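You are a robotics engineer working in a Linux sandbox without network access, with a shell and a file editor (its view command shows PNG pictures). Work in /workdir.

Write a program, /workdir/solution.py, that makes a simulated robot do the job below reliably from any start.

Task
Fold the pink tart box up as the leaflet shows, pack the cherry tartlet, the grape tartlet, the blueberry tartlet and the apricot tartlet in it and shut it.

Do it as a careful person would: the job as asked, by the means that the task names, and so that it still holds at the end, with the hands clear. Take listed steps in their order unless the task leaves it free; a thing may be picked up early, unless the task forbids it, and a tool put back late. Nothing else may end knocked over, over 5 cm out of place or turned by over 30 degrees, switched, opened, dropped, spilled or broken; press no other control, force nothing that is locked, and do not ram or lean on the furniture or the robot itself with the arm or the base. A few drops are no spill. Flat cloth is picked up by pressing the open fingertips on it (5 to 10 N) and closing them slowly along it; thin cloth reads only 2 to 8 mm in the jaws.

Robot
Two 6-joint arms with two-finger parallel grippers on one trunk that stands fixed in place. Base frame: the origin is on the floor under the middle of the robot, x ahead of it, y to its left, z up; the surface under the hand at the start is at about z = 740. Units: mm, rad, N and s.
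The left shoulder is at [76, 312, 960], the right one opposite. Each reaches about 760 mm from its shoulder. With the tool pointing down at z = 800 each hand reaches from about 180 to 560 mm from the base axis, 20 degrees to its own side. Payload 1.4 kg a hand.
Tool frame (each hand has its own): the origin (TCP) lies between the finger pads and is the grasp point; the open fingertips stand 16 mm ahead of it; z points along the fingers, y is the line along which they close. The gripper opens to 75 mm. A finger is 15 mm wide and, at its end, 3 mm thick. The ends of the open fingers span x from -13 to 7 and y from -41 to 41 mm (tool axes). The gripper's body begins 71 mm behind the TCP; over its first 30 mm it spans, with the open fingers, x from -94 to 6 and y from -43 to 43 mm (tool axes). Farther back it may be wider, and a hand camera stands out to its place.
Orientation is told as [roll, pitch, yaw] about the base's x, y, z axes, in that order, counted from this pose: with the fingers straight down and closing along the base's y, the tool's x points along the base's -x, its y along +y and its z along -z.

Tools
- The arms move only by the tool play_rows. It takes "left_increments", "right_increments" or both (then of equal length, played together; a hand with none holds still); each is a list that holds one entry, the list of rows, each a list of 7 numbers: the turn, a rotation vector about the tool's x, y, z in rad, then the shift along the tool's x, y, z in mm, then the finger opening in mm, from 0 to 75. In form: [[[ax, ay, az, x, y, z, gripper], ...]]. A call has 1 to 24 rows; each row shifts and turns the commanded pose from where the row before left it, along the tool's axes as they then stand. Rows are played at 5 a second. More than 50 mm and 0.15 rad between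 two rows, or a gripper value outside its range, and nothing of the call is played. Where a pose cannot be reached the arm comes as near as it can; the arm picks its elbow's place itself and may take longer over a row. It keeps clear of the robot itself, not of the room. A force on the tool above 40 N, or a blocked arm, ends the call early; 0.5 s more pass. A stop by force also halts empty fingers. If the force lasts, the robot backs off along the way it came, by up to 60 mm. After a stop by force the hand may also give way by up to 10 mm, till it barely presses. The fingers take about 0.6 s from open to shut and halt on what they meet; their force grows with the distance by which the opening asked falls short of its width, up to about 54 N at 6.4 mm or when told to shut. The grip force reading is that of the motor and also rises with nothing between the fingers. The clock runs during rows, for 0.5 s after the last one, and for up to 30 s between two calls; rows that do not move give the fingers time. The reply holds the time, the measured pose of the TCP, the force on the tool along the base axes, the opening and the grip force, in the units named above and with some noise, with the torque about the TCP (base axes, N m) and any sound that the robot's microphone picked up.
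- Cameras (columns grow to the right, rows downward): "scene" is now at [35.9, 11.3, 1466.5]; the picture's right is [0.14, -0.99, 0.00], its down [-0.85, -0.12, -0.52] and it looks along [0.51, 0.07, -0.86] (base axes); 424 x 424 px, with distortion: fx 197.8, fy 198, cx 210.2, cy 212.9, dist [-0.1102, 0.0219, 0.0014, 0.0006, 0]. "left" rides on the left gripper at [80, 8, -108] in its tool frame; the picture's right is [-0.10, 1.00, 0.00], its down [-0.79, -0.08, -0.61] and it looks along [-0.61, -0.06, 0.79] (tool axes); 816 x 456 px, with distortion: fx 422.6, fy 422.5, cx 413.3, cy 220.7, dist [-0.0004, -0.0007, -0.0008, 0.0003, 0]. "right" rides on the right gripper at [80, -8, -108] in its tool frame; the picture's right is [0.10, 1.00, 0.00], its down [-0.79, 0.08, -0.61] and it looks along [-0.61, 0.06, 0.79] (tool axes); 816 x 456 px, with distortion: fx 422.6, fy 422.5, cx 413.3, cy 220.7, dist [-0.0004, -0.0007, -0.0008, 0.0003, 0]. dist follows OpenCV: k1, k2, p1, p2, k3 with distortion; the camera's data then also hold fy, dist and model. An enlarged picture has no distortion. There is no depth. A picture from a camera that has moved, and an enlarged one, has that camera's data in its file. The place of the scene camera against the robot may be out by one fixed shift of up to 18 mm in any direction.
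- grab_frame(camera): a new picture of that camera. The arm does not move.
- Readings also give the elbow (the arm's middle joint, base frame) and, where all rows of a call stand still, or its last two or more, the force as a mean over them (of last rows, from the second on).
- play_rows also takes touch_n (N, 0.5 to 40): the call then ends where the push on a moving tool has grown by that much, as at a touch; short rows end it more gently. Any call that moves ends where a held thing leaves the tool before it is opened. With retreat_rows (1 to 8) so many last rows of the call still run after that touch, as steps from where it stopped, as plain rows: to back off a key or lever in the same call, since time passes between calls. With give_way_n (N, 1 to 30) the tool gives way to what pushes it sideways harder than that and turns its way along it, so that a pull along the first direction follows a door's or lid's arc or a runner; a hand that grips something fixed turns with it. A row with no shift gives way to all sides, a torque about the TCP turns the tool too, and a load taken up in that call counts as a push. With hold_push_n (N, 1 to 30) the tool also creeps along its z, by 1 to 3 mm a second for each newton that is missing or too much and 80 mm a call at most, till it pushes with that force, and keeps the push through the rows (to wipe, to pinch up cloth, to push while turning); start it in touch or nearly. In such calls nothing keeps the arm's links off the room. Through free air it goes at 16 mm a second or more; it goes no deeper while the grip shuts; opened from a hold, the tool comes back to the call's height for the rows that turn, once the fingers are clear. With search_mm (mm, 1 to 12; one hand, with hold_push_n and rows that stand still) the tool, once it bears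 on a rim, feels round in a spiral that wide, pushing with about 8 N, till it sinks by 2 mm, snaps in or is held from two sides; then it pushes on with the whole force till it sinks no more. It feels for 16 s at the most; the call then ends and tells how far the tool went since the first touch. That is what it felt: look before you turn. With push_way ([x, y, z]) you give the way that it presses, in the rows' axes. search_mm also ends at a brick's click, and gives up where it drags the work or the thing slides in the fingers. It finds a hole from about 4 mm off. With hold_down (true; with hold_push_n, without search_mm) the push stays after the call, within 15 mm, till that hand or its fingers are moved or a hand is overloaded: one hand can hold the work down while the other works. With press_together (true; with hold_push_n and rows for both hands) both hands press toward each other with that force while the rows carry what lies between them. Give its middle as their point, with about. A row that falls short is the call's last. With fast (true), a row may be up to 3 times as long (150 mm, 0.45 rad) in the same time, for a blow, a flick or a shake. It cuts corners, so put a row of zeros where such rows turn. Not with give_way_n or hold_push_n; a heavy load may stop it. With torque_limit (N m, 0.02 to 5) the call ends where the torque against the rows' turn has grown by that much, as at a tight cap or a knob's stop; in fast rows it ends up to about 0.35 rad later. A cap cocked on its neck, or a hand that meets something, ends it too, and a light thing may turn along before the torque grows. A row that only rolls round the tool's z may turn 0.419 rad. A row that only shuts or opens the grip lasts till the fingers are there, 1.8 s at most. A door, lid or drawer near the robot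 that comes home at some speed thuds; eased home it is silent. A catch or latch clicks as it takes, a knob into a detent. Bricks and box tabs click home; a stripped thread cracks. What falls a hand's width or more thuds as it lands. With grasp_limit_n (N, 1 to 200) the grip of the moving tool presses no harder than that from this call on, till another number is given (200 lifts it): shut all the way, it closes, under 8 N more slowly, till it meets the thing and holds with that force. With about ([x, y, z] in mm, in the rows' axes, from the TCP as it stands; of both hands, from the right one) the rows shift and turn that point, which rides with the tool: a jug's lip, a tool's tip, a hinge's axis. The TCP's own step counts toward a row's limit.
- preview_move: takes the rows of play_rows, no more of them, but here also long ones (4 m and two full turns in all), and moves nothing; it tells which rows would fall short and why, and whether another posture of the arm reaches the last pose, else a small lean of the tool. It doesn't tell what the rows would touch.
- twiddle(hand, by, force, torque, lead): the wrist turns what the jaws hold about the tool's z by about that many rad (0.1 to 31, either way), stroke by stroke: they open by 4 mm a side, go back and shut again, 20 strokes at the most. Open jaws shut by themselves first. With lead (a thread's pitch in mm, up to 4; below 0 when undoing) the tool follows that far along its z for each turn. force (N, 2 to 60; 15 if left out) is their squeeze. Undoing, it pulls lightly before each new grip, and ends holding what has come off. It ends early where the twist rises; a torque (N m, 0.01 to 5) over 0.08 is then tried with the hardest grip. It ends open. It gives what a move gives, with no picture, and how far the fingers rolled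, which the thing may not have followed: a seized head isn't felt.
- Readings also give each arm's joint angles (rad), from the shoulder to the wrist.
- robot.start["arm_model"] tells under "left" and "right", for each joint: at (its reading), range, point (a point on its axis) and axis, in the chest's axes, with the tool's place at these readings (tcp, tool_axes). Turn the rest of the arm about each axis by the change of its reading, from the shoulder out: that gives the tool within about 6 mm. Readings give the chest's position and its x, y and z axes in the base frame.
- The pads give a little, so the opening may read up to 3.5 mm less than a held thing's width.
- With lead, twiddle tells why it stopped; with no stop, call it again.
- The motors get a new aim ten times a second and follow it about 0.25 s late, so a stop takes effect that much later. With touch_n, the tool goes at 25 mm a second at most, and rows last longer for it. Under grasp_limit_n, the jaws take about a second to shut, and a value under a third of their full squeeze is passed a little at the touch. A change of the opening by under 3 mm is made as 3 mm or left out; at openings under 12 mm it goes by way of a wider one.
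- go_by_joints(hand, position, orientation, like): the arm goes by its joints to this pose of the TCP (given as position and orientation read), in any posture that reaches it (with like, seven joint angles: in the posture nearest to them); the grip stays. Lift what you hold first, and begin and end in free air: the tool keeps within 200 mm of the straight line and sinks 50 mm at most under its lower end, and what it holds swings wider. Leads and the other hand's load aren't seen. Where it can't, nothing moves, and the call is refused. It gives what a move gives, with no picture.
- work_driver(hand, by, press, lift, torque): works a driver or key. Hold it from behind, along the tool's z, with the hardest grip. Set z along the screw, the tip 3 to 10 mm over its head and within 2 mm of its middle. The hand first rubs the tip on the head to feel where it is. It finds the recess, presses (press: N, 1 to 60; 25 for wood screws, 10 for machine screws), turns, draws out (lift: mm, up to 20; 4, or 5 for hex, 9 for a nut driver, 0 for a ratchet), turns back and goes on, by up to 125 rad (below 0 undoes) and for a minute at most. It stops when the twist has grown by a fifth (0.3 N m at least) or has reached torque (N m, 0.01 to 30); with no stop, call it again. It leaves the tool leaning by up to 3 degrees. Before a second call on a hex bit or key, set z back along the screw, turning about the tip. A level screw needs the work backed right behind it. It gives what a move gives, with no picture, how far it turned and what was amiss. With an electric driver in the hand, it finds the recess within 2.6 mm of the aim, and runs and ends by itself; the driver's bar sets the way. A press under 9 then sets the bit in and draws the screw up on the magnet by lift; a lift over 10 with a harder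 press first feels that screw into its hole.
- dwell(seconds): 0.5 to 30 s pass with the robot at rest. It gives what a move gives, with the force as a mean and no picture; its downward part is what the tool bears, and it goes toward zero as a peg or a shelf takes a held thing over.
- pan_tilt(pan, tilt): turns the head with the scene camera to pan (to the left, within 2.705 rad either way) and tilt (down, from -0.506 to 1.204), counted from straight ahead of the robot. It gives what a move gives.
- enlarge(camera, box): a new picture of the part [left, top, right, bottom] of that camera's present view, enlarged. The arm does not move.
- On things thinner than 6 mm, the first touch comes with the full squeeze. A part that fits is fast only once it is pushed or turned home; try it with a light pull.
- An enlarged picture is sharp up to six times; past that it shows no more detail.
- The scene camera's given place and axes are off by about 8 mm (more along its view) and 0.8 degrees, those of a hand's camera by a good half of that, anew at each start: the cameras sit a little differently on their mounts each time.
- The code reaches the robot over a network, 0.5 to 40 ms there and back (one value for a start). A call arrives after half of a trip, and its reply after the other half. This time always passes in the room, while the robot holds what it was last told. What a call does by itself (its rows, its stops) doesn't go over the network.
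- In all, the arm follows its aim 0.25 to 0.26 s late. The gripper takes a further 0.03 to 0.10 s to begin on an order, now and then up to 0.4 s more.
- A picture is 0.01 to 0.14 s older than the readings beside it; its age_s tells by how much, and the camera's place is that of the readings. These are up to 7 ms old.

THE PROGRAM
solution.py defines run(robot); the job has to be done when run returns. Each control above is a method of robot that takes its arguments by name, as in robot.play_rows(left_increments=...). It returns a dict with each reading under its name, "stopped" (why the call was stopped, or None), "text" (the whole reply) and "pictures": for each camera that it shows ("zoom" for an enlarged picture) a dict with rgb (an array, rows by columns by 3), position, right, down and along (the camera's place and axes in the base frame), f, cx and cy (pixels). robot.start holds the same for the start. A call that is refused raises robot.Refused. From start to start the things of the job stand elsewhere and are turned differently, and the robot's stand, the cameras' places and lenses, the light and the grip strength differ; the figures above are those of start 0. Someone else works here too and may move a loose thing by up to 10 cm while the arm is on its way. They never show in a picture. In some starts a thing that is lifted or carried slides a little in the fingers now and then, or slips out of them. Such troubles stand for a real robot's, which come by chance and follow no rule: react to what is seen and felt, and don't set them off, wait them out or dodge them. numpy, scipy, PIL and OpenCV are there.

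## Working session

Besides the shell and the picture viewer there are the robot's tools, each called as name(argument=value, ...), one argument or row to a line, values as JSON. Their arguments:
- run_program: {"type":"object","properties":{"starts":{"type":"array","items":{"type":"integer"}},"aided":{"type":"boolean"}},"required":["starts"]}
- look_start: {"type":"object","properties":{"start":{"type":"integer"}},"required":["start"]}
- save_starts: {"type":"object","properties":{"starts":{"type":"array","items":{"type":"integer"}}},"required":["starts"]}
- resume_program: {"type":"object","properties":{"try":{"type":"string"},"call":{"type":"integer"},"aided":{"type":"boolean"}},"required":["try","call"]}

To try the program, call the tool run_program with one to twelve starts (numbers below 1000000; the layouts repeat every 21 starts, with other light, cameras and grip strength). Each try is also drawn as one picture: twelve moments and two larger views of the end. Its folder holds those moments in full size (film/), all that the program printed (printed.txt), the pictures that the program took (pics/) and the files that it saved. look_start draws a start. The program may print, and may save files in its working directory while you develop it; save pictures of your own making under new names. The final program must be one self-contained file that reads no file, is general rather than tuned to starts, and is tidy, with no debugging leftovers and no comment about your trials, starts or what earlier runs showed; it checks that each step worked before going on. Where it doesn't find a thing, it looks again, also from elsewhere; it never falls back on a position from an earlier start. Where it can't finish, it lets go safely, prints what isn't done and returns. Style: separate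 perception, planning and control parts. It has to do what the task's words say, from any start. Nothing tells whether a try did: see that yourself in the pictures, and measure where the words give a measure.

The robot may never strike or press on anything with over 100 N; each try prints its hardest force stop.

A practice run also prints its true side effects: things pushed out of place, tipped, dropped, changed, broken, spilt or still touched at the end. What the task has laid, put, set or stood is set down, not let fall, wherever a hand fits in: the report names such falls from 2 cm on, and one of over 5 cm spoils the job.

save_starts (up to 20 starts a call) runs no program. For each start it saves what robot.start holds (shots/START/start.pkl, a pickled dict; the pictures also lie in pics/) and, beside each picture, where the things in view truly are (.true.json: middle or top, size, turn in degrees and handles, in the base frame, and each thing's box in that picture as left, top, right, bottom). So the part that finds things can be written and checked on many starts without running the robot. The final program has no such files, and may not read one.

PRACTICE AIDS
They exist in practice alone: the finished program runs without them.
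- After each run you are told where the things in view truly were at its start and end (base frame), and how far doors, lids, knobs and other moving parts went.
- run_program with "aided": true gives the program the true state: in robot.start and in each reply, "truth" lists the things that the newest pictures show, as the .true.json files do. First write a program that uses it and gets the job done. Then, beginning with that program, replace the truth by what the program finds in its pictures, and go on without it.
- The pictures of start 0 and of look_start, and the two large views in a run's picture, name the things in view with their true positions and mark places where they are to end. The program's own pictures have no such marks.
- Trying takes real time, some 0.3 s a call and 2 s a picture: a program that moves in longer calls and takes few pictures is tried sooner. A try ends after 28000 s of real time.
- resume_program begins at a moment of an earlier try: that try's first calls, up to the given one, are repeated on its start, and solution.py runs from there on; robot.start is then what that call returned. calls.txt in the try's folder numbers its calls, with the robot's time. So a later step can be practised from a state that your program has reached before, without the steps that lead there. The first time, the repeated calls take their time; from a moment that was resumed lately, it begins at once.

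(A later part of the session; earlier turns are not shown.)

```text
truly, at the start (base frame, mm): pink tart box middle [360.0, -191.0, 742.0], turned 180.0 degrees; cherry tartlet middle [347.0, 256.0, 762.0], turned 153.0 degrees; pink tart box inside top [360.0, -193.0, 743.0], turned 180.0 degrees; grape tartlet middle [270.0, 295.0, 762.0], turned 176.0 degrees; blueberry tartlet middle [301.0, 167.0, 762.0], turned -161.0 degrees; apricot tartlet middle [225.0, 206.0, 762.0], turned -138.0 degrees; pastry board middle [286.0, 231.0, 746.0], turned 153.0 degrees; pink tart box right front ear middle [254.0, -79.0, 741.0], turned to 0.0 degrees (shut 90.0, open 0.0); pink tart box wall top middle [360.0, -52.0, 741.0], turned to -0.0 degrees (shut 90.0, open 0.0); pink tart box front wall middle [360.0, -80.0, 741.0], turned to 0.0 degrees (shut 90.0, open 0.0); pink tart box inner wall middle [360.0, -25.0, 741.0], turned to -0.0 degrees (shut 90.0, open 0.0); pink tart box right side middle [254.0, -191.0, 742.0], turned to -0.0 degrees (shut 90.0, open 0.0); pink tart box left front ear middle [466.0, -79.0, 741.0], turned to 0.0 degrees (shut 90.0, open 0.0); pink tart box left side middle [466.0, -191.0, 742.0], turned to -0.0 degrees (shut 90.0, open 0.0); pink tart box right back ear middle [254.0, -302.0, 742.0], turned to -0.0 degrees (shut 90.0, open 0.0); pink tart box back wall middle [360.0, -303.0, 742.0], turned to -0.0 degrees (shut 90.0, open 0.0)
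truly, at the end (base frame, mm): pink tart box middle [433.0, 129.0, 741.0], turned 170.0 degrees; cherry tartlet middle [462.0, 138.0, 753.0], turned 73.0 degrees; pink tart box inside top [433.0, 128.0, 743.0], turned 170.0 degrees; grape tartlet middle [398.0, 145.0, 753.0], turned -129.0 degrees; blueberry tartlet middle [401.0, 81.0, 753.0], turned -152.0 degrees; apricot tartlet middle [471.0, 77.0, 753.0], turned -106.0 degrees; pastry board middle [282.0, 242.0, 746.0], turned 151.0 degrees; pink tart box wall top middle [448.0, 212.0, 791.0], turned to 90.3 degrees (shut 90.0, open 0.0); pink tart box front wall middle [449.0, 215.0, 766.0], turned to 89.4 degrees (shut 90.0, open 0.0); pink tart box right side middle [353.0, 144.0, 766.0], turned to 90.4 degrees (shut 90.0, open 0.0); pink tart box inner wall middle [447.0, 208.0, 766.0], turned to 88.9 degrees (shut 90.0, open 0.0); pink tart box right lid wing middle [343.0, 72.0, 856.0], turned to 86.9 degrees (shut 90.0, open 0.0); pink tart box lid flap middle [423.0, 75.0, 952.0], turned to 18.7 degrees (shut 90.0, open 0.0); pink tart box right back ear middle [365.0, 56.0, 766.0], turned to 87.6 degrees (shut 90.0, open 0.0); pink tart box lid middle [417.0, 39.0, 858.0], turned to 54.7 degrees (shut 90.0, open 0.0)
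truly, parts that move: pink tart box right front ear turns from 90 (shut) to 0 (open) degrees: 0 at the start, -77.9 to 152.1 on the way, 89.6 at the end; pink tart box wall top turns from 90 (shut) to 0 (open) degrees: -0 at the start, -0.2 to 98.3 on the way, 90.3 at the end; pink tart box front wall turns from 90 (shut) to 0 (open) degrees: 0 at the start, 0 to 90.6 on the way, 89.4 at the end; pink tart box inner wall turns from 90 (shut) to 0 (open) degrees: -0 at the start, -0 to 107.6 on the way, 88.9 at the end; pink tart box right side turns from 90 (shut) to 0 (open) degrees: -0 at the start, -0 to 160.7 on the way, 90.4 at the end; pink tart box left front ear turns from 90 (shut) to 0 (open) degrees: 0 at the start, -18.1 to 144 on the way, 89.6 at the end; pink tart box left side turns from 90 (shut) to 0 (open) degrees: -0 at the start, -0 to 142.7 on the way, 89.2 at the end; pink tart box right back ear turns from 90 (shut) to 0 (open) degrees: -0 at the start, -77.9 to 152.5 on the way, 87.6 at the end
Moving the grape tartlet: the fingers did not close on it.
Moving the grape tartlet: the fingers did not close on it.
Moving the grape tartlet: the fingers did not close on it.
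Moving the grape tartlet: the fingers did not close on it.
Moving the grape tartlet: the fingers did not close on it.
Moving the grape tartlet: the fingers did not close on it.
Moving the grape tartlet: the fingers did not close on it.
Moving the blueberry tartlet: it slipped out of the fingers.
Moving the apricot tartlet: the fingers did not close on it.
Moving the apricot tartlet: the fingers did not close on it.
Moving the apricot tartlet: the fingers did not close on it.
Moving the apricot tartlet: the fingers did not close on it.
Moving the apricot tartlet: the fingers did not close on it.
Moving the apricot tartlet: the fingers did not close on it.
Moving the grape tartlet: the fingers did not close on it.
Moving the grape tartlet: it slipped out of the fingers.
Moving the grape tartlet: it slipped out of the fingers.
Moving the grape tartlet: it slipped out of the fingers.
Moving the grape tartlet: the fingers did not close on it.
Moving the apricot tartlet: the fingers did not close on it.
Moving the apricot tartlet: the fingers did not close on it.
Moving the apricot tartlet: the fingers did not close on it.
Moving the apricot tartlet: the fingers did not close on it.
Moving the apricot tartlet: the fingers did not close on it.
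Moving the apricot tartlet: the fingers did not close on it.
Moving the apricot tartlet: the fingers did not close on it.
Trying to shut the lid: the lid's flap does not go in.
Could not shut the lid: it did not work in four tries.
Not done: shut the lid.

start 160: the program ran to its end; ended at 1041 s after 640 calls; force stops 0; side effects: none; picture: runs/089_start160/film.png
truly, at the start (base frame, mm): pink tart box middle [510.0, -141.0, 742.0], turned 180.0 degrees; cherry tartlet middle [547.0, 182.0, 762.0], turned 100.0 degrees; pink tart box inside top [510.0, -143.0, 743.0], turned 180.0 degrees; grape tartlet middle [532.0, 267.0, 762.0], turned 123.0 degrees; blueberry tartlet middle [448.0, 165.0, 762.0], turned 146.0 degrees; apricot tartlet middle [433.0, 249.0, 762.0], turned 169.0 degrees; pink tart box right front ear middle [404.0, -29.0, 741.0], turned to 0.0 degrees (shut 90.0, open 0.0); pink tart box right side middle [404.0, -141.0, 742.0], turned to -0.0 degrees (shut 90.0, open 0.0); pink tart box right back ear middle [404.0, -252.0, 742.0], turned to -0.0 degrees (shut 90.0, open 0.0); pink tart box front wall middle [510.0, -30.0, 741.0], turned to 0.0 degrees (shut 90.0, open 0.0); pink tart box wall top middle [510.0, -2.0, 741.0], turned to -0.0 degrees (shut 90.0, open 0.0); pink tart box inner wall middle [510.0, 25.0, 741.0], turned to -0.0 degrees (shut 90.0, open 0.0); pink tart box back wall middle [510.0, -253.0, 742.0], turned to -0.0 degrees (shut 90.0, open 0.0); pink tart box right lid wing middle [414.0, -362.0, 741.0], turned to 0.0 degrees (shut 90.0, open 0.0); pink tart box left front ear middle [616.0, -29.0, 741.0], turned to 0.0 degrees (shut 90.0, open 0.0); pink tart box left side middle [616.0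, -141.0, 742.0], turned to -0.0 degrees (shut 90.0, open 0.0)
truly, at the end (base frame, mm): pink tart box middle [366.0, -132.0, 741.0], turned 180.0 degrees; pink tart box right back ear middle [312.0, -215.0, 766.0], turned to 89.5 degrees (shut 90.0, open 0.0); pink tart box back wall middle [366.0, -219.0, 766.0], turned to 87.5 degrees (shut 90.0, open 0.0); pink tart box right lid wing middle [290.0, -136.0, 770.0], turned to 93.6 degrees (shut 90.0, open 0.0); pink tart box right side middle [285.0, -131.0, 766.0], turned to 90.5 degrees (shut 90.0, open 0.0); pink tart box lid middle [366.0, -139.0, 789.0], turned to 93.4 degrees (shut 90.0, open 0.0); pastry board middle [490.0, 216.0, 746.0], turned 100.0 degrees; pink tart box left lid wing middle [443.0, -136.0, 770.0], turned to 90.9 degrees (shut 90.0, open 0.0); pink tart box left side middle [448.0, -132.0, 766.0], turned to 89.3 degrees (shut 90.0, open 0.0); pink tart box right front ear middle [314.0, -48.0, 766.0], turned to 89.6 degrees (shut 90.0, open 0.0); pink tart box wall top middle [366.0, -48.0, 790.0], turned to 90.9 degrees (shut 90.0, open 0.0); pink tart box lid flap middle [366.0, -56.0, 768.0], turned to 86.3 degrees (shut 90.0, open 0.0)
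truly, parts that move: pink tart box right front ear turns from 90 (shut) to 0 (open) degrees: 0 at the start, -78.9 to 152.3 on the way, 89.6 at the end; pink tart box right side turns from 90 (shut) to 0 (open) degrees: -0 at the start, -0 to 161.2 on the way, 90.5 at the end; pink tart box right back ear turns from 90 (shut) to 0 (open) degrees: -0 at the start, -78.3 to 152.6 on the way, 89.5 at the end; pink tart box front wall turns from 90 (shut) to 0 (open) degrees: 0 at the start, 0 to 91.2 on the way, 89.4 at the end; pink tart box wall top turns from 90 (shut) to 0 (open) degrees: -0 at the start, -0.2 to 98.3 on the way, 90.9 at the end; pink tart box inner wall turns from 90 (shut) to 0 (open) degrees: -0 at the start, -0 to 111 on the way, 88.3 at the end; pink tart box back wall turns from 90 (shut) to 0 (open) degrees: -0 at the start, -1 to 90.5 on the way, 87.5 at the end; pink tart box right lid wing turns from 90 (shut) to 0 (open) degrees: 0 at the start, 0 to 162.9 on the way, 93.6 at the end
The box is folded, packed and shut.

start 161: the program ran to its end; ended at 1121 s after 705 calls; force stops 0; side effects: none; picture: runs/089_start161/film.png
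truly, at the start (base frame, mm): pink tart box middle [410.0, -241.0, 742.0], turned 180.0 degrees; cherry tartlet middle [373.0, 181.0, 762.0], turned 164.0 degrees; pink tart box inside top [410.0, -243.0, 743.0], turned 180.0 degrees; grape tartlet middle [290.0, 205.0, 762.0], turned -173.0 degrees; blueberry tartlet middle [345.0, 85.0, 762.0], turned -150.0 degrees; apricot tartlet middle [262.0, 109.0, 762.0], turned -127.0 degrees; pink tart box right front ear middle [304.0, -129.0, 741.0], turned to 0.0 degrees (shut 90.0, open 0.0); pink tart box front wall middle [410.0, -130.0, 741.0], turned to 0.0 degrees (shut 90.0, open 0.0); pink tart box wall top middle [410.0, -102.0, 741.0], turned to -0.0 degrees (shut 90.0, open 0.0); pink tart box inner wall middle [410.0, -75.0, 741.0], turned to -0.0 degrees (shut 90.0, open 0.0); pink tart box right side middle [304.0, -241.0, 742.0], turned to -0.0 degrees (shut 90.0, open 0.0); pink tart box left front ear middle [516.0, -129.0, 741.0], turned to 0.0 degrees (shut 90.0, open 0.0); pink tart box right back ear middle [304.0, -352.0, 742.0], turned to -0.0 degrees (shut 90.0, open 0.0); pink tart box left side middle [516.0, -242.0, 742.0], turned to -0.0 degrees (shut 90.0, open 0.0); pink tart box back wall middle [410.0, -353.0, 742.0], turned to -0.0 degrees (shut 90.0, open 0.0); pastry board middle [317.0, 145.0, 746.0], turned 164.0 degrees
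truly, at the end (base frame, mm): pink tart box middle [383.0, -145.0, 741.0], turned -179.0 degrees; pink tart box right back ear middle [330.0, -229.0, 766.0], turned to 89.4 degrees (shut 90.0, open 0.0); pink tart box back wall middle [384.0, -232.0, 766.0], turned to 87.6 degrees (shut 90.0, open 0.0); pink tart box right lid wing middle [307.0, -150.0, 768.0], turned to 94.7 degrees (shut 90.0, open 0.0); pink tart box right side middle [301.0, -146.0, 766.0], turned to 89.9 degrees (shut 90.0, open 0.0); pink tart box lid middle [383.0, -152.0, 787.0], turned to 94.7 degrees (shut 90.0, open 0.0); pastry board middle [317.0, 145.0, 746.0], turned 164.0 degrees; pink tart box left lid wing middle [460.0, -148.0, 768.0], turned to 90.1 degrees (shut 90.0, open 0.0); pink tart box left side middle [464.0, -143.0, 766.0], turned to 90.2 degrees (shut 90.0, open 0.0); pink tart box right front ear middle [329.0, -62.0, 766.0], turned to 89.6 degrees (shut 90.0, open 0.0); pink tart box wall top middle [381.0, -61.0, 790.0], turned to 91.4 degrees (shut 90.0, open 0.0); pink tart box lid flap middle [382.0, -70.0, 764.0], turned to 84.9 degrees (shut 90.0, open 0.0); pink tart box inner wall middle [382.0, -65.0, 766.0], turned to 87.8 degrees (shut 90.0, open 0.0); pink tart box front wall middle [381.0, -58.0, 766.0], turned to 89.4 degrees (shut 90.0, open 0.0)
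truly, parts that move: pink tart box right front ear turns from 90 (shut) to 0 (open) degrees: 0 at the start, -77.1 to 155 on the way, 89.6 at the end; pink tart box front wall turns from 90 (shut) to 0 (open) degrees: 0 at the start, 0 to 90.8 on the way, 89.4 at the end; pink tart box wall top turns from 90 (shut) to 0 (open) degrees: -0 at the start, -0.2 to 98.4 on the way, 91.4 at the end; pink tart box inner wall turns from 90 (shut) to 0 (open) degrees: -0 at the start, -0 to 110.2 on the way, 87.8 at the end; pink tart box right side turns from 90 (shut) to 0 (open) degrees: -0 at the start, -0 to 160.6 on the way, 89.9 at the end; pink tart box left front ear turns from 90 (shut) to 0 (open) degrees: 0 at the start, -20.4 to 153.6 on the way, 89.6 at the end; pink tart box right back ear turns from 90 (shut) to 0 (open) degrees: -0 at the start, -77 to 150 on the way, 89.4 at the end; pink tart box left side turns from 90 (shut) to 0 (open) degrees: -0 at the start, -0 to 143.6 on the way, 90.2 at the end
Carrying the apricot tartlet: the left arm cannot reach [ 412. -168.  828.].
Carrying the apricot tartlet: the left arm cannot reach [ 412. -168.  828.].
The box is folded, packed and shut.

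start 163: the program ran to its end; ended at 1061 s after 644 calls; force stops 0; side effects: none; picture: runs/089_start163/film.png
truly, at the start (base frame, mm): pink tart box middle [510.0, -141.0, 742.0], turned 180.0 degrees; cherry tartlet middle [506.0, 201.0, 762.0], turned 99.0 degrees; pink tart box inside top [510.0, -143.0, 743.0], turned 180.0 degrees; grape tartlet middle [493.0, 286.0, 762.0], turned 122.0 degrees; blueberry tartlet middle [407.0, 186.0, 762.0], turned 145.0 degrees; apricot tartlet middle [394.0, 271.0, 762.0], turned 168.0 degrees; pink tart box right side middle [404.0, -141.0, 742.0], turned to -0.0 degrees (shut 90.0, open 0.0); pink tart box right front ear middle [404.0, -29.0, 741.0], turned to 0.0 degrees (shut 90.0, open 0.0); pink tart box right back ear middle [404.0, -252.0, 742.0], turned to -0.0 degrees (shut 90.0, open 0.0); pink tart box front wall middle [510.0, -30.0, 741.0], turned to 0.0 degrees (shut 90.0, open 0.0); pink tart box wall top middle [510.0, -2.0, 741.0], turned to -0.0 degrees (shut 90.0, open 0.0); pink tart box inner wall middle [510.0, 25.0, 741.0], turned to -0.0 degrees (shut 90.0, open 0.0); pastry board middle [450.0, 236.0, 746.0], turned 99.0 degrees; pink tart box back wall middle [510.0, -253.0, 742.0], turned to -0.0 degrees (shut 90.0, open 0.0); pink tart box right lid wing middle [414.0, -362.0, 741.0], turned to 0.0 degrees (shut 90.0, open 0.0); pink tart box left side middle [616.0, -141.0, 742.0], turned to -0.0 degrees (shut 90.0, open 0.0)
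truly, at the end (base frame, mm): pink tart box middle [378.0, -137.0, 741.0], turned 179.0 degrees; pink tart box right back ear middle [323.0, -220.0, 766.0], turned to 89.4 degrees (shut 90.0, open 0.0); pink tart box back wall middle [377.0, -225.0, 766.0], turned to 87.6 degrees (shut 90.0, open 0.0); pink tart box right lid wing middle [301.0, -141.0, 768.0], turned to 90.9 degrees (shut 90.0, open 0.0); pink tart box right side middle [297.0, -136.0, 766.0], turned to 90.2 degrees (shut 90.0, open 0.0); pastry board middle [450.0, 236.0, 746.0], turned 99.0 degrees; pink tart box lid middle [378.0, -144.0, 787.0], turned to 94.7 degrees (shut 90.0, open 0.0); pink tart box left lid wing middle [455.0, -143.0, 768.0], turned to 90.5 degrees (shut 90.0, open 0.0); pink tart box left side middle [460.0, -138.0, 766.0], turned to 89.8 degrees (shut 90.0, open 0.0); pink tart box right front ear middle [327.0, -53.0, 766.0], turned to 89.6 degrees (shut 90.0, open 0.0); pink tart box wall top middle [379.0, -54.0, 790.0], turned to 90.6 degrees (shut 90.0, open 0.0); pink tart box lid flap middle [379.0, -62.0, 764.0], turned to 85.0 degrees (shut 90.0, open 0.0); pink tart box inner wall middle [379.0, -57.0, 766.0], turned to 88.6 degrees (shut 90.0, open 0.0); pink tart box front wall middle [379.0, -50.0, 766.0], turned to 89.4 degrees (shut 90.0, open 0.0)
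truly, parts that move: pink tart box right side turns from 90 (shut) to 0 (open) degrees: -0 at the start, -0 to 161.5 on the way, 90.2 at the end; pink tart box right front ear turns from 90 (shut) to 0 (open) degrees: 0 at the start, -78.9 to 154.1 on the way, 89.6 at the end; pink tart box right back ear turns from 90 (shut) to 0 (open) degrees: -0 at the start, -78.9 to 153.2 on the way, 89.4 at the end; pink tart box front wall turns from 90 (shut) to 0 (open) degrees: 0 at the start, 0 to 91 on the way, 89.4 at the end; pink tart box wall top turns from 90 (shut) to 0 (open) degrees: -0 at the start, -0.2 to 98.3 on the way, 90.6 at the end; pink tart box inner wall turns from 90 (shut) to 0 (open) degrees: -0 at the start, -0 to 111 on the way, 88.6 at the end; pink tart box back wall turns from 90 (shut) to 0 (open) degrees: -0 at the start, -0.7 to 90.5 on the way, 87.6 at the end; pink tart box right lid wing turns from 90 (shut) to 0 (open) degrees: 0 at the start, 0 to 158.5 on the way, 90.9 at the end
The box is folded, packed and shut.

start 164: the program ran to its end; ended at 1244 s after 806 calls; force stops 0; side effects: none; picture: runs/089_start164/film.png
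truly, at the start (base frame, mm): pink tart box middle [460.0, -191.0, 742.0], turned 180.0 degrees; cherry tartlet middle [458.0, 164.0, 762.0], turned 94.0 degrees; pink tart box inside top [460.0, -193.0, 743.0], turned 180.0 degrees; grape tartlet middle [452.0, 249.0, 762.0], turned 117.0 degrees; blueberry tartlet middle [358.0, 157.0, 762.0], turned 140.0 degrees; apricot tartlet middle [352.0, 242.0, 762.0], turned 163.0 degrees; pastry board middle [405.0, 203.0, 746.0], turned 94.0 degrees; pink tart box right front ear middle [354.0, -79.0, 741.0], turned to 0.0 degrees (shut 90.0, open 0.0); pink tart box right side middle [354.0, -191.0, 742.0], turned to -0.0 degrees (shut 90.0, open 0.0); pink tart box front wall middle [460.0, -80.0, 741.0], turned to 0.0 degrees (shut 90.0, open 0.0); pink tart box wall top middle [460.0, -52.0, 741.0], turned to -0.0 degrees (shut 90.0, open 0.0); pink tart box right back ear middle [354.0, -302.0, 742.0], turned to -0.0 degrees (shut 90.0, open 0.0); pink tart box inner wall middle [460.0, -25.0, 741.0], turned to -0.0 degrees (shut 90.0, open 0.0); pink tart box back wall middle [460.0, -303.0, 742.0], turned to -0.0 degrees (shut 90.0, open 0.0); pink tart box left front ear middle [566.0, -79.0, 741.0], turned to 0.0 degrees (shut 90.0, open 0.0); pink tart box left side middle [566.0, -192.0, 742.0], turned to -0.0 degrees (shut 90.0, open 0.0)
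truly, at the end (base frame, mm): pink tart box middle [372.0, -180.0, 741.0], turned 178.0 degrees; pink tart box right back ear middle [314.0, -261.0, 766.0], turned to 89.4 degrees (shut 90.0, open 0.0); pink tart box back wall middle [368.0, -268.0, 766.0], turned to 87.6 degrees (shut 90.0, open 0.0); pink tart box right lid wing middle [296.0, -181.0, 768.0], turned to 93.7 degrees (shut 90.0, open 0.0); pink tart box right side middle [290.0, -177.0, 766.0], turned to 89.9 degrees (shut 90.0, open 0.0); pink tart box lid middle [372.0, -187.0, 787.0], turned to 94.7 degrees (shut 90.0, open 0.0); pastry board middle [405.0, 203.0, 746.0], turned 94.0 degrees; pink tart box left lid wing middle [449.0, -188.0, 768.0], turned to 90.1 degrees (shut 90.0, open 0.0); pink tart box left side middle [454.0, -184.0, 766.0], turned to 89.6 degrees (shut 90.0, open 0.0); pink tart box wall top middle [376.0, -97.0, 791.0], turned to 90.2 degrees (shut 90.0, open 0.0); pink tart box lid flap middle [375.0, -105.0, 764.0], turned to 85.0 degrees (shut 90.0, open 0.0); pink tart box inner wall middle [375.0, -100.0, 766.0], turned to 89.0 degrees (shut 90.0, open 0.0); pink tart box front wall middle [376.0, -93.0, 766.0], turned to 89.4 degrees (shut 90.0, open 0.0)
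truly, parts that move: pink tart box right front ear turns from 90 (shut) to 0 (open) degrees: 0 at the start, -77.5 to 149.6 on the way, 89.6 at the end; pink tart box right side turns from 90 (shut) to 0 (open) degrees: -0 at the start, -0 to 160.5 on the way, 89.9 at the end; pink tart box front wall turns from 90 (shut) to 0 (open) degrees: 0 at the start, 0 to 91.2 on the way, 89.4 at the end; pink tart box wall top turns from 90 (shut) to 0 (open) degrees: -0 at the start, -0.3 to 98 on the way, 90.2 at the end; pink tart box right back ear turns from 90 (shut) to 0 (open) degrees: -0 at the start, -77.5 to 152.6 on the way, 89.4 at the end; pink tart box inner wall turns from 90 (shut) to 0 (open) degrees: -0 at the start, -0 to 110.7 on the way, 89 at the end; pink tart box back wall turns from 90 (shut) to 0 (open) degrees: -0 at the start, -0.9 to 90.5 on the way, 87.6 at the end; pink tart box left front ear turns from 90 (shut) to 0 (open) degrees: 0 at the start, -27.5 to 157.8 on the way, 89.6 at the end
The box is folded, packed and shut.

start 166: the program ran to its end; ended at 1058 s after 667 calls; force stops 1, the hardest at 40 N; side effects: none; picture: runs/089_start166/film.png
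truly, at the start (base frame, mm): pink tart box middle [460.0, -191.0, 742.0], turned 180.0 degrees; cherry tartlet middle [291.0, 106.0, 762.0], turned -17.0 degrees; pink tart box inside top [460.0, -193.0, 743.0], turned 180.0 degrees; grape tartlet middle [374.0, 82.0, 762.0], turned 6.0 degrees; blueberry tartlet middle [320.0, 202.0, 762.0], turned 29.0 degrees; apricot tartlet middle [403.0, 177.0, 762.0], turned 52.0 degrees; pink tart box right front ear middle [354.0, -79.0, 741.0], turned to 0.0 degrees (shut 90.0, open 0.0); pink tart box right side middle [354.0, -191.0, 742.0], turned to -0.0 degrees (shut 90.0, open 0.0); pastry board middle [347.0, 142.0, 746.0], turned -17.0 degrees; pink tart box front wall middle [460.0, -80.0, 741.0], turned to 0.0 degrees (shut 90.0, open 0.0); pink tart box wall top middle [460.0, -52.0, 741.0], turned to -0.0 degrees (shut 90.0, open 0.0); pink tart box inner wall middle [460.0, -25.0, 741.0], turned to -0.0 degrees (shut 90.0, open 0.0); pink tart box right back ear middle [354.0, -302.0, 742.0], turned to -0.0 degrees (shut 90.0, open 0.0); pink tart box back wall middle [460.0, -303.0, 742.0], turned to -0.0 degrees (shut 90.0, open 0.0); pink tart box left front ear middle [566.0, -79.0, 741.0], turned to 0.0 degrees (shut 90.0, open 0.0); pink tart box left side middle [566.0, -192.0, 742.0], turned to -0.0 degrees (shut 90.0, open 0.0)
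truly, at the end (base frame, mm): pink tart box middle [378.0, -131.0, 741.0], turned 179.0 degrees; pink tart box inside top [378.0, -133.0, 743.0], turned 179.0 degrees; blueberry tartlet middle [347.0, -170.0, 753.0], turned -49.0 degrees; apricot tartlet middle [417.0, -172.0, 753.0], turned 37.0 degrees; pink tart box right back ear middle [323.0, -213.0, 766.0], turned to 89.5 degrees (shut 90.0, open 0.0); pink tart box back wall middle [377.0, -218.0, 766.0], turned to 87.6 degrees (shut 90.0, open 0.0); pink tart box left back ear middle [431.0, -215.0, 766.0], turned to 89.4 degrees (shut 90.0, open 0.0); pink tart box right lid wing middle [302.0, -134.0, 768.0], turned to 93.7 degrees (shut 90.0, open 0.0); pink tart box right side middle [297.0, -130.0, 766.0], turned to 90.3 degrees (shut 90.0, open 0.0); pink tart box lid middle [378.0, -138.0, 787.0], turned to 94.7 degrees (shut 90.0, open 0.0); pastry board middle [347.0, 142.0, 746.0], turned -17.0 degrees; pink tart box left lid wing middle [455.0, -137.0, 768.0], turned to 90.6 degrees (shut 90.0, open 0.0); pink tart box left side middle [460.0, -132.0, 766.0], turned to 89.7 degrees (shut 90.0, open 0.0); pink tart box right front ear middle [327.0, -47.0, 766.0], turned to 89.6 degrees (shut 90.0, open 0.0); pink tart box wall top middle [380.0, -47.0, 790.0], turned to 91.5 degrees (shut 90.0, open 0.0); pink tart box lid flap middle [379.0, -56.0, 764.0], turned to 84.9 degrees (shut 90.0, open 0.0)
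truly, parts that move: pink tart box right front ear turns from 90 (shut) to 0 (open) degrees: 0 at the start, -78.9 to 153.9 on the way, 89.6 at the end; pink tart box right side turns from 90 (shut) to 0 (open) degrees: -0 at the start, -0 to 161.4 on the way, 90.3 at the end; pink tart box front wall turns from 90 (shut) to 0 (open) degrees: 0 at the start, -1 to 91.2 on the way, 89.4 at the end; pink tart box wall top turns from 90 (shut) to 0 (open) degrees: -0 at the start, -0.2 to 98.3 on the way, 91.5 at the end; pink tart box inner wall turns from 90 (shut) to 0 (open) degrees: -0 at the start, -0 to 111.2 on the way, 87.7 at the end; pink tart box right back ear turns from 90 (shut) to 0 (open) degrees: -0 at the start, -78.9 to 152.3 on the way, 89.5 at the end; pink tart box back wall turns from 90 (shut) to 0 (open) degrees: -0 at the start, -0.8 to 90.5 on the way, 87.6 at the end; pink tart box left front ear turns from 90 (shut) to 0 (open) degrees: 0 at the start, -21.5 to 152.2 on the way, 89.6 at the end
Trying to shut the lid: a move was cut short (stopped in row 1 (right hand): the force on the tool passed its limit at 40 N (the readings are from after the stop); the commanded pose is now the measured one).
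The box is folded, packed and shut.

start 167: the program ran to its end; ended at 1074 s after 662 calls; force stops 0; side effects: none; picture: runs/089_start167/film.png
truly, at the start (base frame, mm): pink tart box middle [460.0, -254.0, 742.0], turned -180.0 degrees; cherry tartlet middle [418.0, 32.0, 762.0], turned 80.0 degrees; pink tart box inside top [460.0, -256.0, 743.0], turned -180.0 degrees; grape tartlet middle [432.0, 117.0, 762.0], turned 103.0 degrees; blueberry tartlet middle [319.0, 49.0, 762.0], turned 126.0 degrees; apricot tartlet middle [334.0, 134.0, 762.0], turned 149.0 degrees; pastry board middle [376.0, 83.0, 746.0], turned 80.0 degrees; pink tart box right side middle [354.0, -254.0, 742.0], turned to -0.0 degrees (shut 90.0, open 0.0); pink tart box right front ear middle [354.0, -142.0, 741.0], turned to 0.0 degrees (shut 90.0, open 0.0); pink tart box front wall middle [460.0, -143.0, 741.0], turned to 0.0 degrees (shut 90.0, open 0.0); pink tart box wall top middle [460.0, -115.0, 741.0], turned to -0.0 degrees (shut 90.0, open 0.0); pink tart box right back ear middle [354.0, -365.0, 742.0], turned to -0.0 degrees (shut 90.0, open 0.0); pink tart box inner wall middle [460.0, -87.0, 741.0], turned to -0.0 degrees (shut 90.0, open 0.0); pink tart box back wall middle [460.0, -365.0, 742.0], turned to -0.0 degrees (shut 90.0, open 0.0); pink tart box left side middle [566.0, -254.0, 742.0], turned to -0.0 degrees (shut 90.0, open 0.0); pink tart box left front ear middle [566.0, -141.0, 741.0], turned to 0.0 degrees (shut 90.0, open 0.0)
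truly, at the end (base frame, mm): pink tart box middle [375.0, -125.0, 741.0], turned -180.0 degrees; pink tart box right back ear middle [321.0, -209.0, 766.0], turned to 89.4 degrees (shut 90.0, open 0.0); pink tart box back wall middle [375.0, -213.0, 766.0], turned to 87.6 degrees (shut 90.0, open 0.0); pink tart box right lid wing middle [299.0, -130.0, 768.0], turned to 95.2 degrees (shut 90.0, open 0.0); pink tart box right side middle [293.0, -125.0, 766.0], turned to 89.8 degrees (shut 90.0, open 0.0); pink tart box lid middle [375.0, -132.0, 787.0], turned to 94.7 degrees (shut 90.0, open 0.0); pink tart box left lid wing middle [452.0, -130.0, 768.0], turned to 89.6 degrees (shut 90.0, open 0.0); pastry board middle [375.0, 89.0, 746.0], turned 83.0 degrees; pink tart box left side middle [456.0, -125.0, 766.0], turned to 89.7 degrees (shut 90.0, open 0.0); pink tart box wall top middle [375.0, -42.0, 790.0], turned to 91.5 degrees (shut 90.0, open 0.0); pink tart box lid flap middle [375.0, -50.0, 764.0], turned to 85.0 degrees (shut 90.0, open 0.0)
truly, parts that move: pink tart box right side turns from 90 (shut) to 0 (open) degrees: -0 at the start, -0 to 160.7 on the way, 89.8 at the end; pink tart box right front ear turns from 90 (shut) to 0 (open) degrees: 0 at the start, -77.9 to 149.9 on the way, 89.6 at the end; pink tart box front wall turns from 90 (shut) to 0 (open) degrees: 0 at the start, -0.3 to 91.1 on the way, 89.4 at the end; pink tart box wall top turns from 90 (shut) to 0 (open) degrees: -0 at the start, -0.2 to 98.1 on the way, 91.5 at the end; pink tart box right back ear turns from 90 (shut) to 0 (open) degrees: -0 at the start, -77.8 to 154.5 on the way, 89.4 at the end; pink tart box inner wall turns from 90 (shut) to 0 (open) degrees: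 -0 at the start, -0 to 111 on the way, 87.6 at the end; pink tart box back wall turns from 90 (shut) to 0 (open) degrees: -0 at the start, -0.7 to 90.5 on the way, 87.6 at the end; pink tart box left side turns from 90 (shut) to 0 (open) degrees: -0 at the start, -0 to 143 on the way, 89.7 at the end
Moving the grape tartlet: the left arm cannot reach [ 347. -109.  819.].
Carrying the blueberry tartlet: something is in the way.
The box is folded, packed and shut.

start 173: the program ran to its end; ended at 1091 s after 697 calls; force stops 1, the hardest at 40 N; side effects: none; picture: runs/089_start173/film.png
truly, at the start (base frame, mm): pink tart box middle [460.0, -291.0, 742.0], turned 180.0 degrees; cherry tartlet middle [388.0, 201.0, 762.0], turned -144.0 degrees; pink tart box inside top [460.0, -293.0, 743.0], turned 180.0 degrees; grape tartlet middle [318.0, 150.0, 762.0], turned -121.0 degrees; blueberry tartlet middle [446.0, 119.0, 762.0], turned -98.0 degrees; apricot tartlet middle [376.0, 69.0, 762.0], turned -75.0 degrees; pink tart box right front ear middle [354.0, -179.0, 741.0], turned to 0.0 degrees (shut 90.0, open 0.0); pastry board middle [382.0, 135.0, 746.0], turned -144.0 degrees; pink tart box right side middle [354.0, -291.0, 742.0], turned to -0.0 degrees (shut 90.0, open 0.0); pink tart box front wall middle [460.0, -180.0, 741.0], turned to 0.0 degrees (shut 90.0, open 0.0); pink tart box wall top middle [460.0, -152.0, 741.0], turned to -0.0 degrees (shut 90.0, open 0.0); pink tart box inner wall middle [460.0, -125.0, 741.0], turned to -0.0 degrees (shut 90.0, open 0.0); pink tart box left front ear middle [566.0, -179.0, 741.0], turned to 0.0 degrees (shut 90.0, open 0.0); pink tart box right back ear middle [354.0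, -402.0, 742.0], turned to -0.0 degrees (shut 90.0, open 0.0); pink tart box left side middle [566.0, -292.0, 742.0], turned to -0.0 degrees (shut 90.0, open 0.0); pink tart box back wall middle [460.0, -403.0, 742.0], turned to -0.0 degrees (shut 90.0, open 0.0)
truly, at the end (base frame, mm): pink tart box middle [372.0, -136.0, 741.0], turned 178.0 degrees; pink tart box inside top [372.0, -138.0, 743.0], turned 178.0 degrees; pink tart box right back ear middle [316.0, -218.0, 766.0], turned to 89.5 degrees (shut 90.0, open 0.0); pink tart box back wall middle [369.0, -223.0, 766.0], turned to 87.7 degrees (shut 90.0, open 0.0); pink tart box right lid wing middle [296.0, -138.0, 768.0], turned to 92.9 degrees (shut 90.0, open 0.0); pink tart box right side middle [291.0, -134.0, 766.0], turned to 90.4 degrees (shut 90.0, open 0.0); pink tart box lid middle [372.0, -143.0, 787.0], turned to 94.6 degrees (shut 90.0, open 0.0); pastry board middle [382.0, 135.0, 746.0], turned -144.0 degrees; pink tart box left lid wing middle [449.0, -143.0, 768.0], turned to 90.2 degrees (shut 90.0, open 0.0); pink tart box left side middle [454.0, -138.0, 766.0], turned to 89.6 degrees (shut 90.0, open 0.0); pink tart box wall top middle [374.0, -52.0, 790.0], turned to 90.9 degrees (shut 90.0, open 0.0); pink tart box lid flap middle [374.0, -61.0, 764.0], turned to 85.1 degrees (shut 90.0, open 0.0); pink tart box inner wall middle [374.0, -56.0, 766.0], turned to 88.2 degrees (shut 90.0, open 0.0)
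truly, parts that move: pink tart box right front ear turns from 90 (shut) to 0 (open) degrees: 0 at the start, -77.5 to 155.5 on the way, 89.6 at the end; pink tart box right side turns from 90 (shut) to 0 (open) degrees: -0 at the start, -0 to 160.7 on the way, 90.4 at the end; pink tart box front wall turns from 90 (shut) to 0 (open) degrees: 0 at the start, -0.7 to 91.1 on the way, 89.4 at the end; pink tart box wall top turns from 90 (shut) to 0 (open) degrees: -0 at the start, -0.2 to 97.8 on the way, 90.9 at the end; pink tart box inner wall turns from 90 (shut) to 0 (open) degrees: -0 at the start, -0 to 110.5 on the way, 88.2 at the end; pink tart box left front ear turns from 90 (shut) to 0 (open) degrees: 0 at the start, -24.6 to 157.2 on the way, 89.6 at the end; pink tart box right back ear turns from 90 (shut) to 0 (open) degrees: -0 at the start, -77.2 to 152.2 on the way, 89.5 at the end; pink tart box left side turns from 90 (shut) to 0 (open) degrees: -0 at the start, -0 to 145.2 on the way, 89.6 at the end
Moving the grape tartlet: it slipped out of the fingers.
The box is folded, packed and shut.

start 180: the program ran to its end; ended at 1062 s after 666 calls; force stops 0; side effects: none; picture: runs/089_start180/film.png
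truly, at the start (base frame, mm): pink tart box middle [510.0, -142.0, 742.0], turned 180.0 degrees; cherry tartlet middle [628.0, 162.0, 762.0], turned 96.0 degrees; pink tart box inside top [510.0, -143.0, 743.0], turned 180.0 degrees; grape tartlet middle [619.0, 248.0, 762.0], turned 119.0 degrees; blueberry tartlet middle [528.0, 151.0, 762.0], turned 142.0 degrees; apricot tartlet middle [519.0, 237.0, 762.0], turned 165.0 degrees; pink tart box right front ear middle [404.0, -29.0, 741.0], turned to 0.0 degrees (shut 90.0, open 0.0); pink tart box right side middle [404.0, -141.0, 742.0], turned to -0.0 degrees (shut 90.0, open 0.0); pink tart box front wall middle [510.0, -30.0, 741.0], turned to 0.0 degrees (shut 90.0, open 0.0); pink tart box right back ear middle [404.0, -252.0, 742.0], turned to -0.0 degrees (shut 90.0, open 0.0); pink tart box wall top middle [510.0, -2.0, 741.0], turned to -0.0 degrees (shut 90.0, open 0.0); pink tart box inner wall middle [510.0, 25.0, 741.0], turned to -0.0 degrees (shut 90.0, open 0.0); pink tart box back wall middle [510.0, -253.0, 742.0], turned to -0.0 degrees (shut 90.0, open 0.0); pink tart box left front ear middle [616.0, -29.0, 741.0], turned to 0.0 degrees (shut 90.0, open 0.0); pink tart box left side middle [616.0, -142.0, 742.0], turned to -0.0 degrees (shut 90.0, open 0.0); pink tart box right lid wing middle [414.0, -362.0, 741.0], turned to 0.0 degrees (shut 90.0, open 0.0)
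truly, at the end (base frame, mm): pink tart box middle [376.0, -139.0, 741.0], turned 177.0 degrees; pink tart box right back ear middle [317.0, -219.0, 766.0], turned to 89.5 degrees (shut 90.0, open 0.0); pink tart box back wall middle [371.0, -226.0, 766.0], turned to 87.9 degrees (shut 90.0, open 0.0); pink tart box right lid wing middle [301.0, -139.0, 768.0], turned to 96.0 degrees (shut 90.0, open 0.0); pink tart box right side middle [294.0, -134.0, 766.0], turned to 90.3 degrees (shut 90.0, open 0.0); pink tart box lid middle [375.0, -146.0, 787.0], turned to 94.5 degrees (shut 90.0, open 0.0); pink tart box left lid wing middle [452.0, -148.0, 768.0], turned to 90.8 degrees (shut 90.0, open 0.0); pink tart box left side middle [457.0, -144.0, 766.0], turned to 89.6 degrees (shut 90.0, open 0.0); pink tart box right front ear middle [329.0, -52.0, 766.0], turned to 89.6 degrees (shut 90.0, open 0.0); pink tart box wall top middle [381.0, -55.0, 791.0], turned to 90.0 degrees (shut 90.0, open 0.0); pink tart box lid flap middle [380.0, -64.0, 764.0], turned to 85.3 degrees (shut 90.0, open 0.0); pink tart box inner wall middle [380.0, -59.0, 766.0], turned to 89.2 degrees (shut 90.0, open 0.0); pink tart box front wall middle [381.0, -52.0, 766.0], turned to 89.4 degrees (shut 90.0, open 0.0)
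truly, parts that move: pink tart box right front ear turns from 90 (shut) to 0 (open) degrees: 0 at the start, -78.2 to 149 on the way, 89.6 at the end; pink tart box right side turns from 90 (shut) to 0 (open) degrees: -0 at the start, -0 to 160.9 on the way, 90.3 at the end; pink tart box front wall turns from 90 (shut) to 0 (open) degrees: 0 at the start, 0 to 91.2 on the way, 89.4 at the end; pink tart box right back ear turns from 90 (shut) to 0 (open) degrees: -0 at the start, -77.8 to 153.5 on the way, 89.5 at the end; pink tart box wall top turns from 90 (shut) to 0 (open) degrees: -0 at the start, -0.2 to 98.3 on the way, 90 at the end; pink tart box inner wall turns from 90 (shut) to 0 (open) degrees: -0 at the start, -0 to 110.2 on the way, 89.2 at the end; pink tart box back wall turns from 90 (shut) to 0 (open) degrees: -0 at the start, -0.6 to 90.5 on the way, 87.9 at the end; pink tart box left front ear turns from 90 (shut) to 0 (open) degrees: 0 at the start, -21.1 to 147.3 on the way, 89.6 at the end
The box is folded, packed and shut.
```

```bash
cd /workdir; ls; ls runs | tail -15; wc src/*.py; cat runs/089_start158/printed.txt | head -80
```

```text
bak
dev
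fin.sh
mk.sh
pics
runs
shots
solution.py
src
start0
tmp
087_start138
087_start141
087_start144
089_start149
089_start155
089_start158
089_start160
089_start161
089_start163
089_start164
089_start166
089_start167
089_start173
089_start180
089_start20
   230   1144   9308 src/a_geometry.py
   656   4318  35131 src/b_perception.py
   334   2368  16727 src/c_planning.py
   338   1992  18050 src/d_control.py
   853   4289  42608 src/e_job.py
  2411  14111 121824 total
Moving the grape tartlet: the fingers did not close on it.
Moving the grape tartlet: the fingers did not close on it.
Moving the grape tartlet: the fingers did not close on it.
Moving the grape tartlet: the fingers did not close on it.
Moving the grape tartlet: the fingers did not close on it.
Moving the grape tartlet: the fingers did not close on it.
Moving the grape tartlet: the fingers did not close on it.
Moving the blueberry tartlet: it slipped out of the fingers.
Moving the apricot tartlet: the fingers did not close on it.
Moving the apricot tartlet: the fingers did not close on it.
Moving the apricot tartlet: the fingers did not close on it.
Moving the apricot tartlet: the fingers did not close on it.
Moving the apricot tartlet: the fingers did not close on it.
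Moving the apricot tartlet: the fingers did not close on it.
Moving the grape tartlet: the fingers did not close on it.
Moving the grape tartlet: it slipped out of the fingers.
Moving the grape tartlet: it slipped out of the fingers.
Moving the grape tartlet: it slipped out of the fingers.
Moving the grape tartlet: the fingers did not close on it.
Moving the apricot tartlet: the fingers did not close on it.
Moving the apricot tartlet: the fingers did not close on it.
Moving the apricot tartlet: the fingers did not close on it.
Moving the apricot tartlet: the fingers did not close on it.
Moving the apricot tartlet: the fingers did not close on it.
Moving the apricot tartlet: the fingers did not close on it.
Moving the apricot tartlet: the fingers did not close on it.
Trying to shut the lid: the lid's flap does not go in.
Could not shut the lid: it did not work in four tries.
Not done: shut the lid.
```

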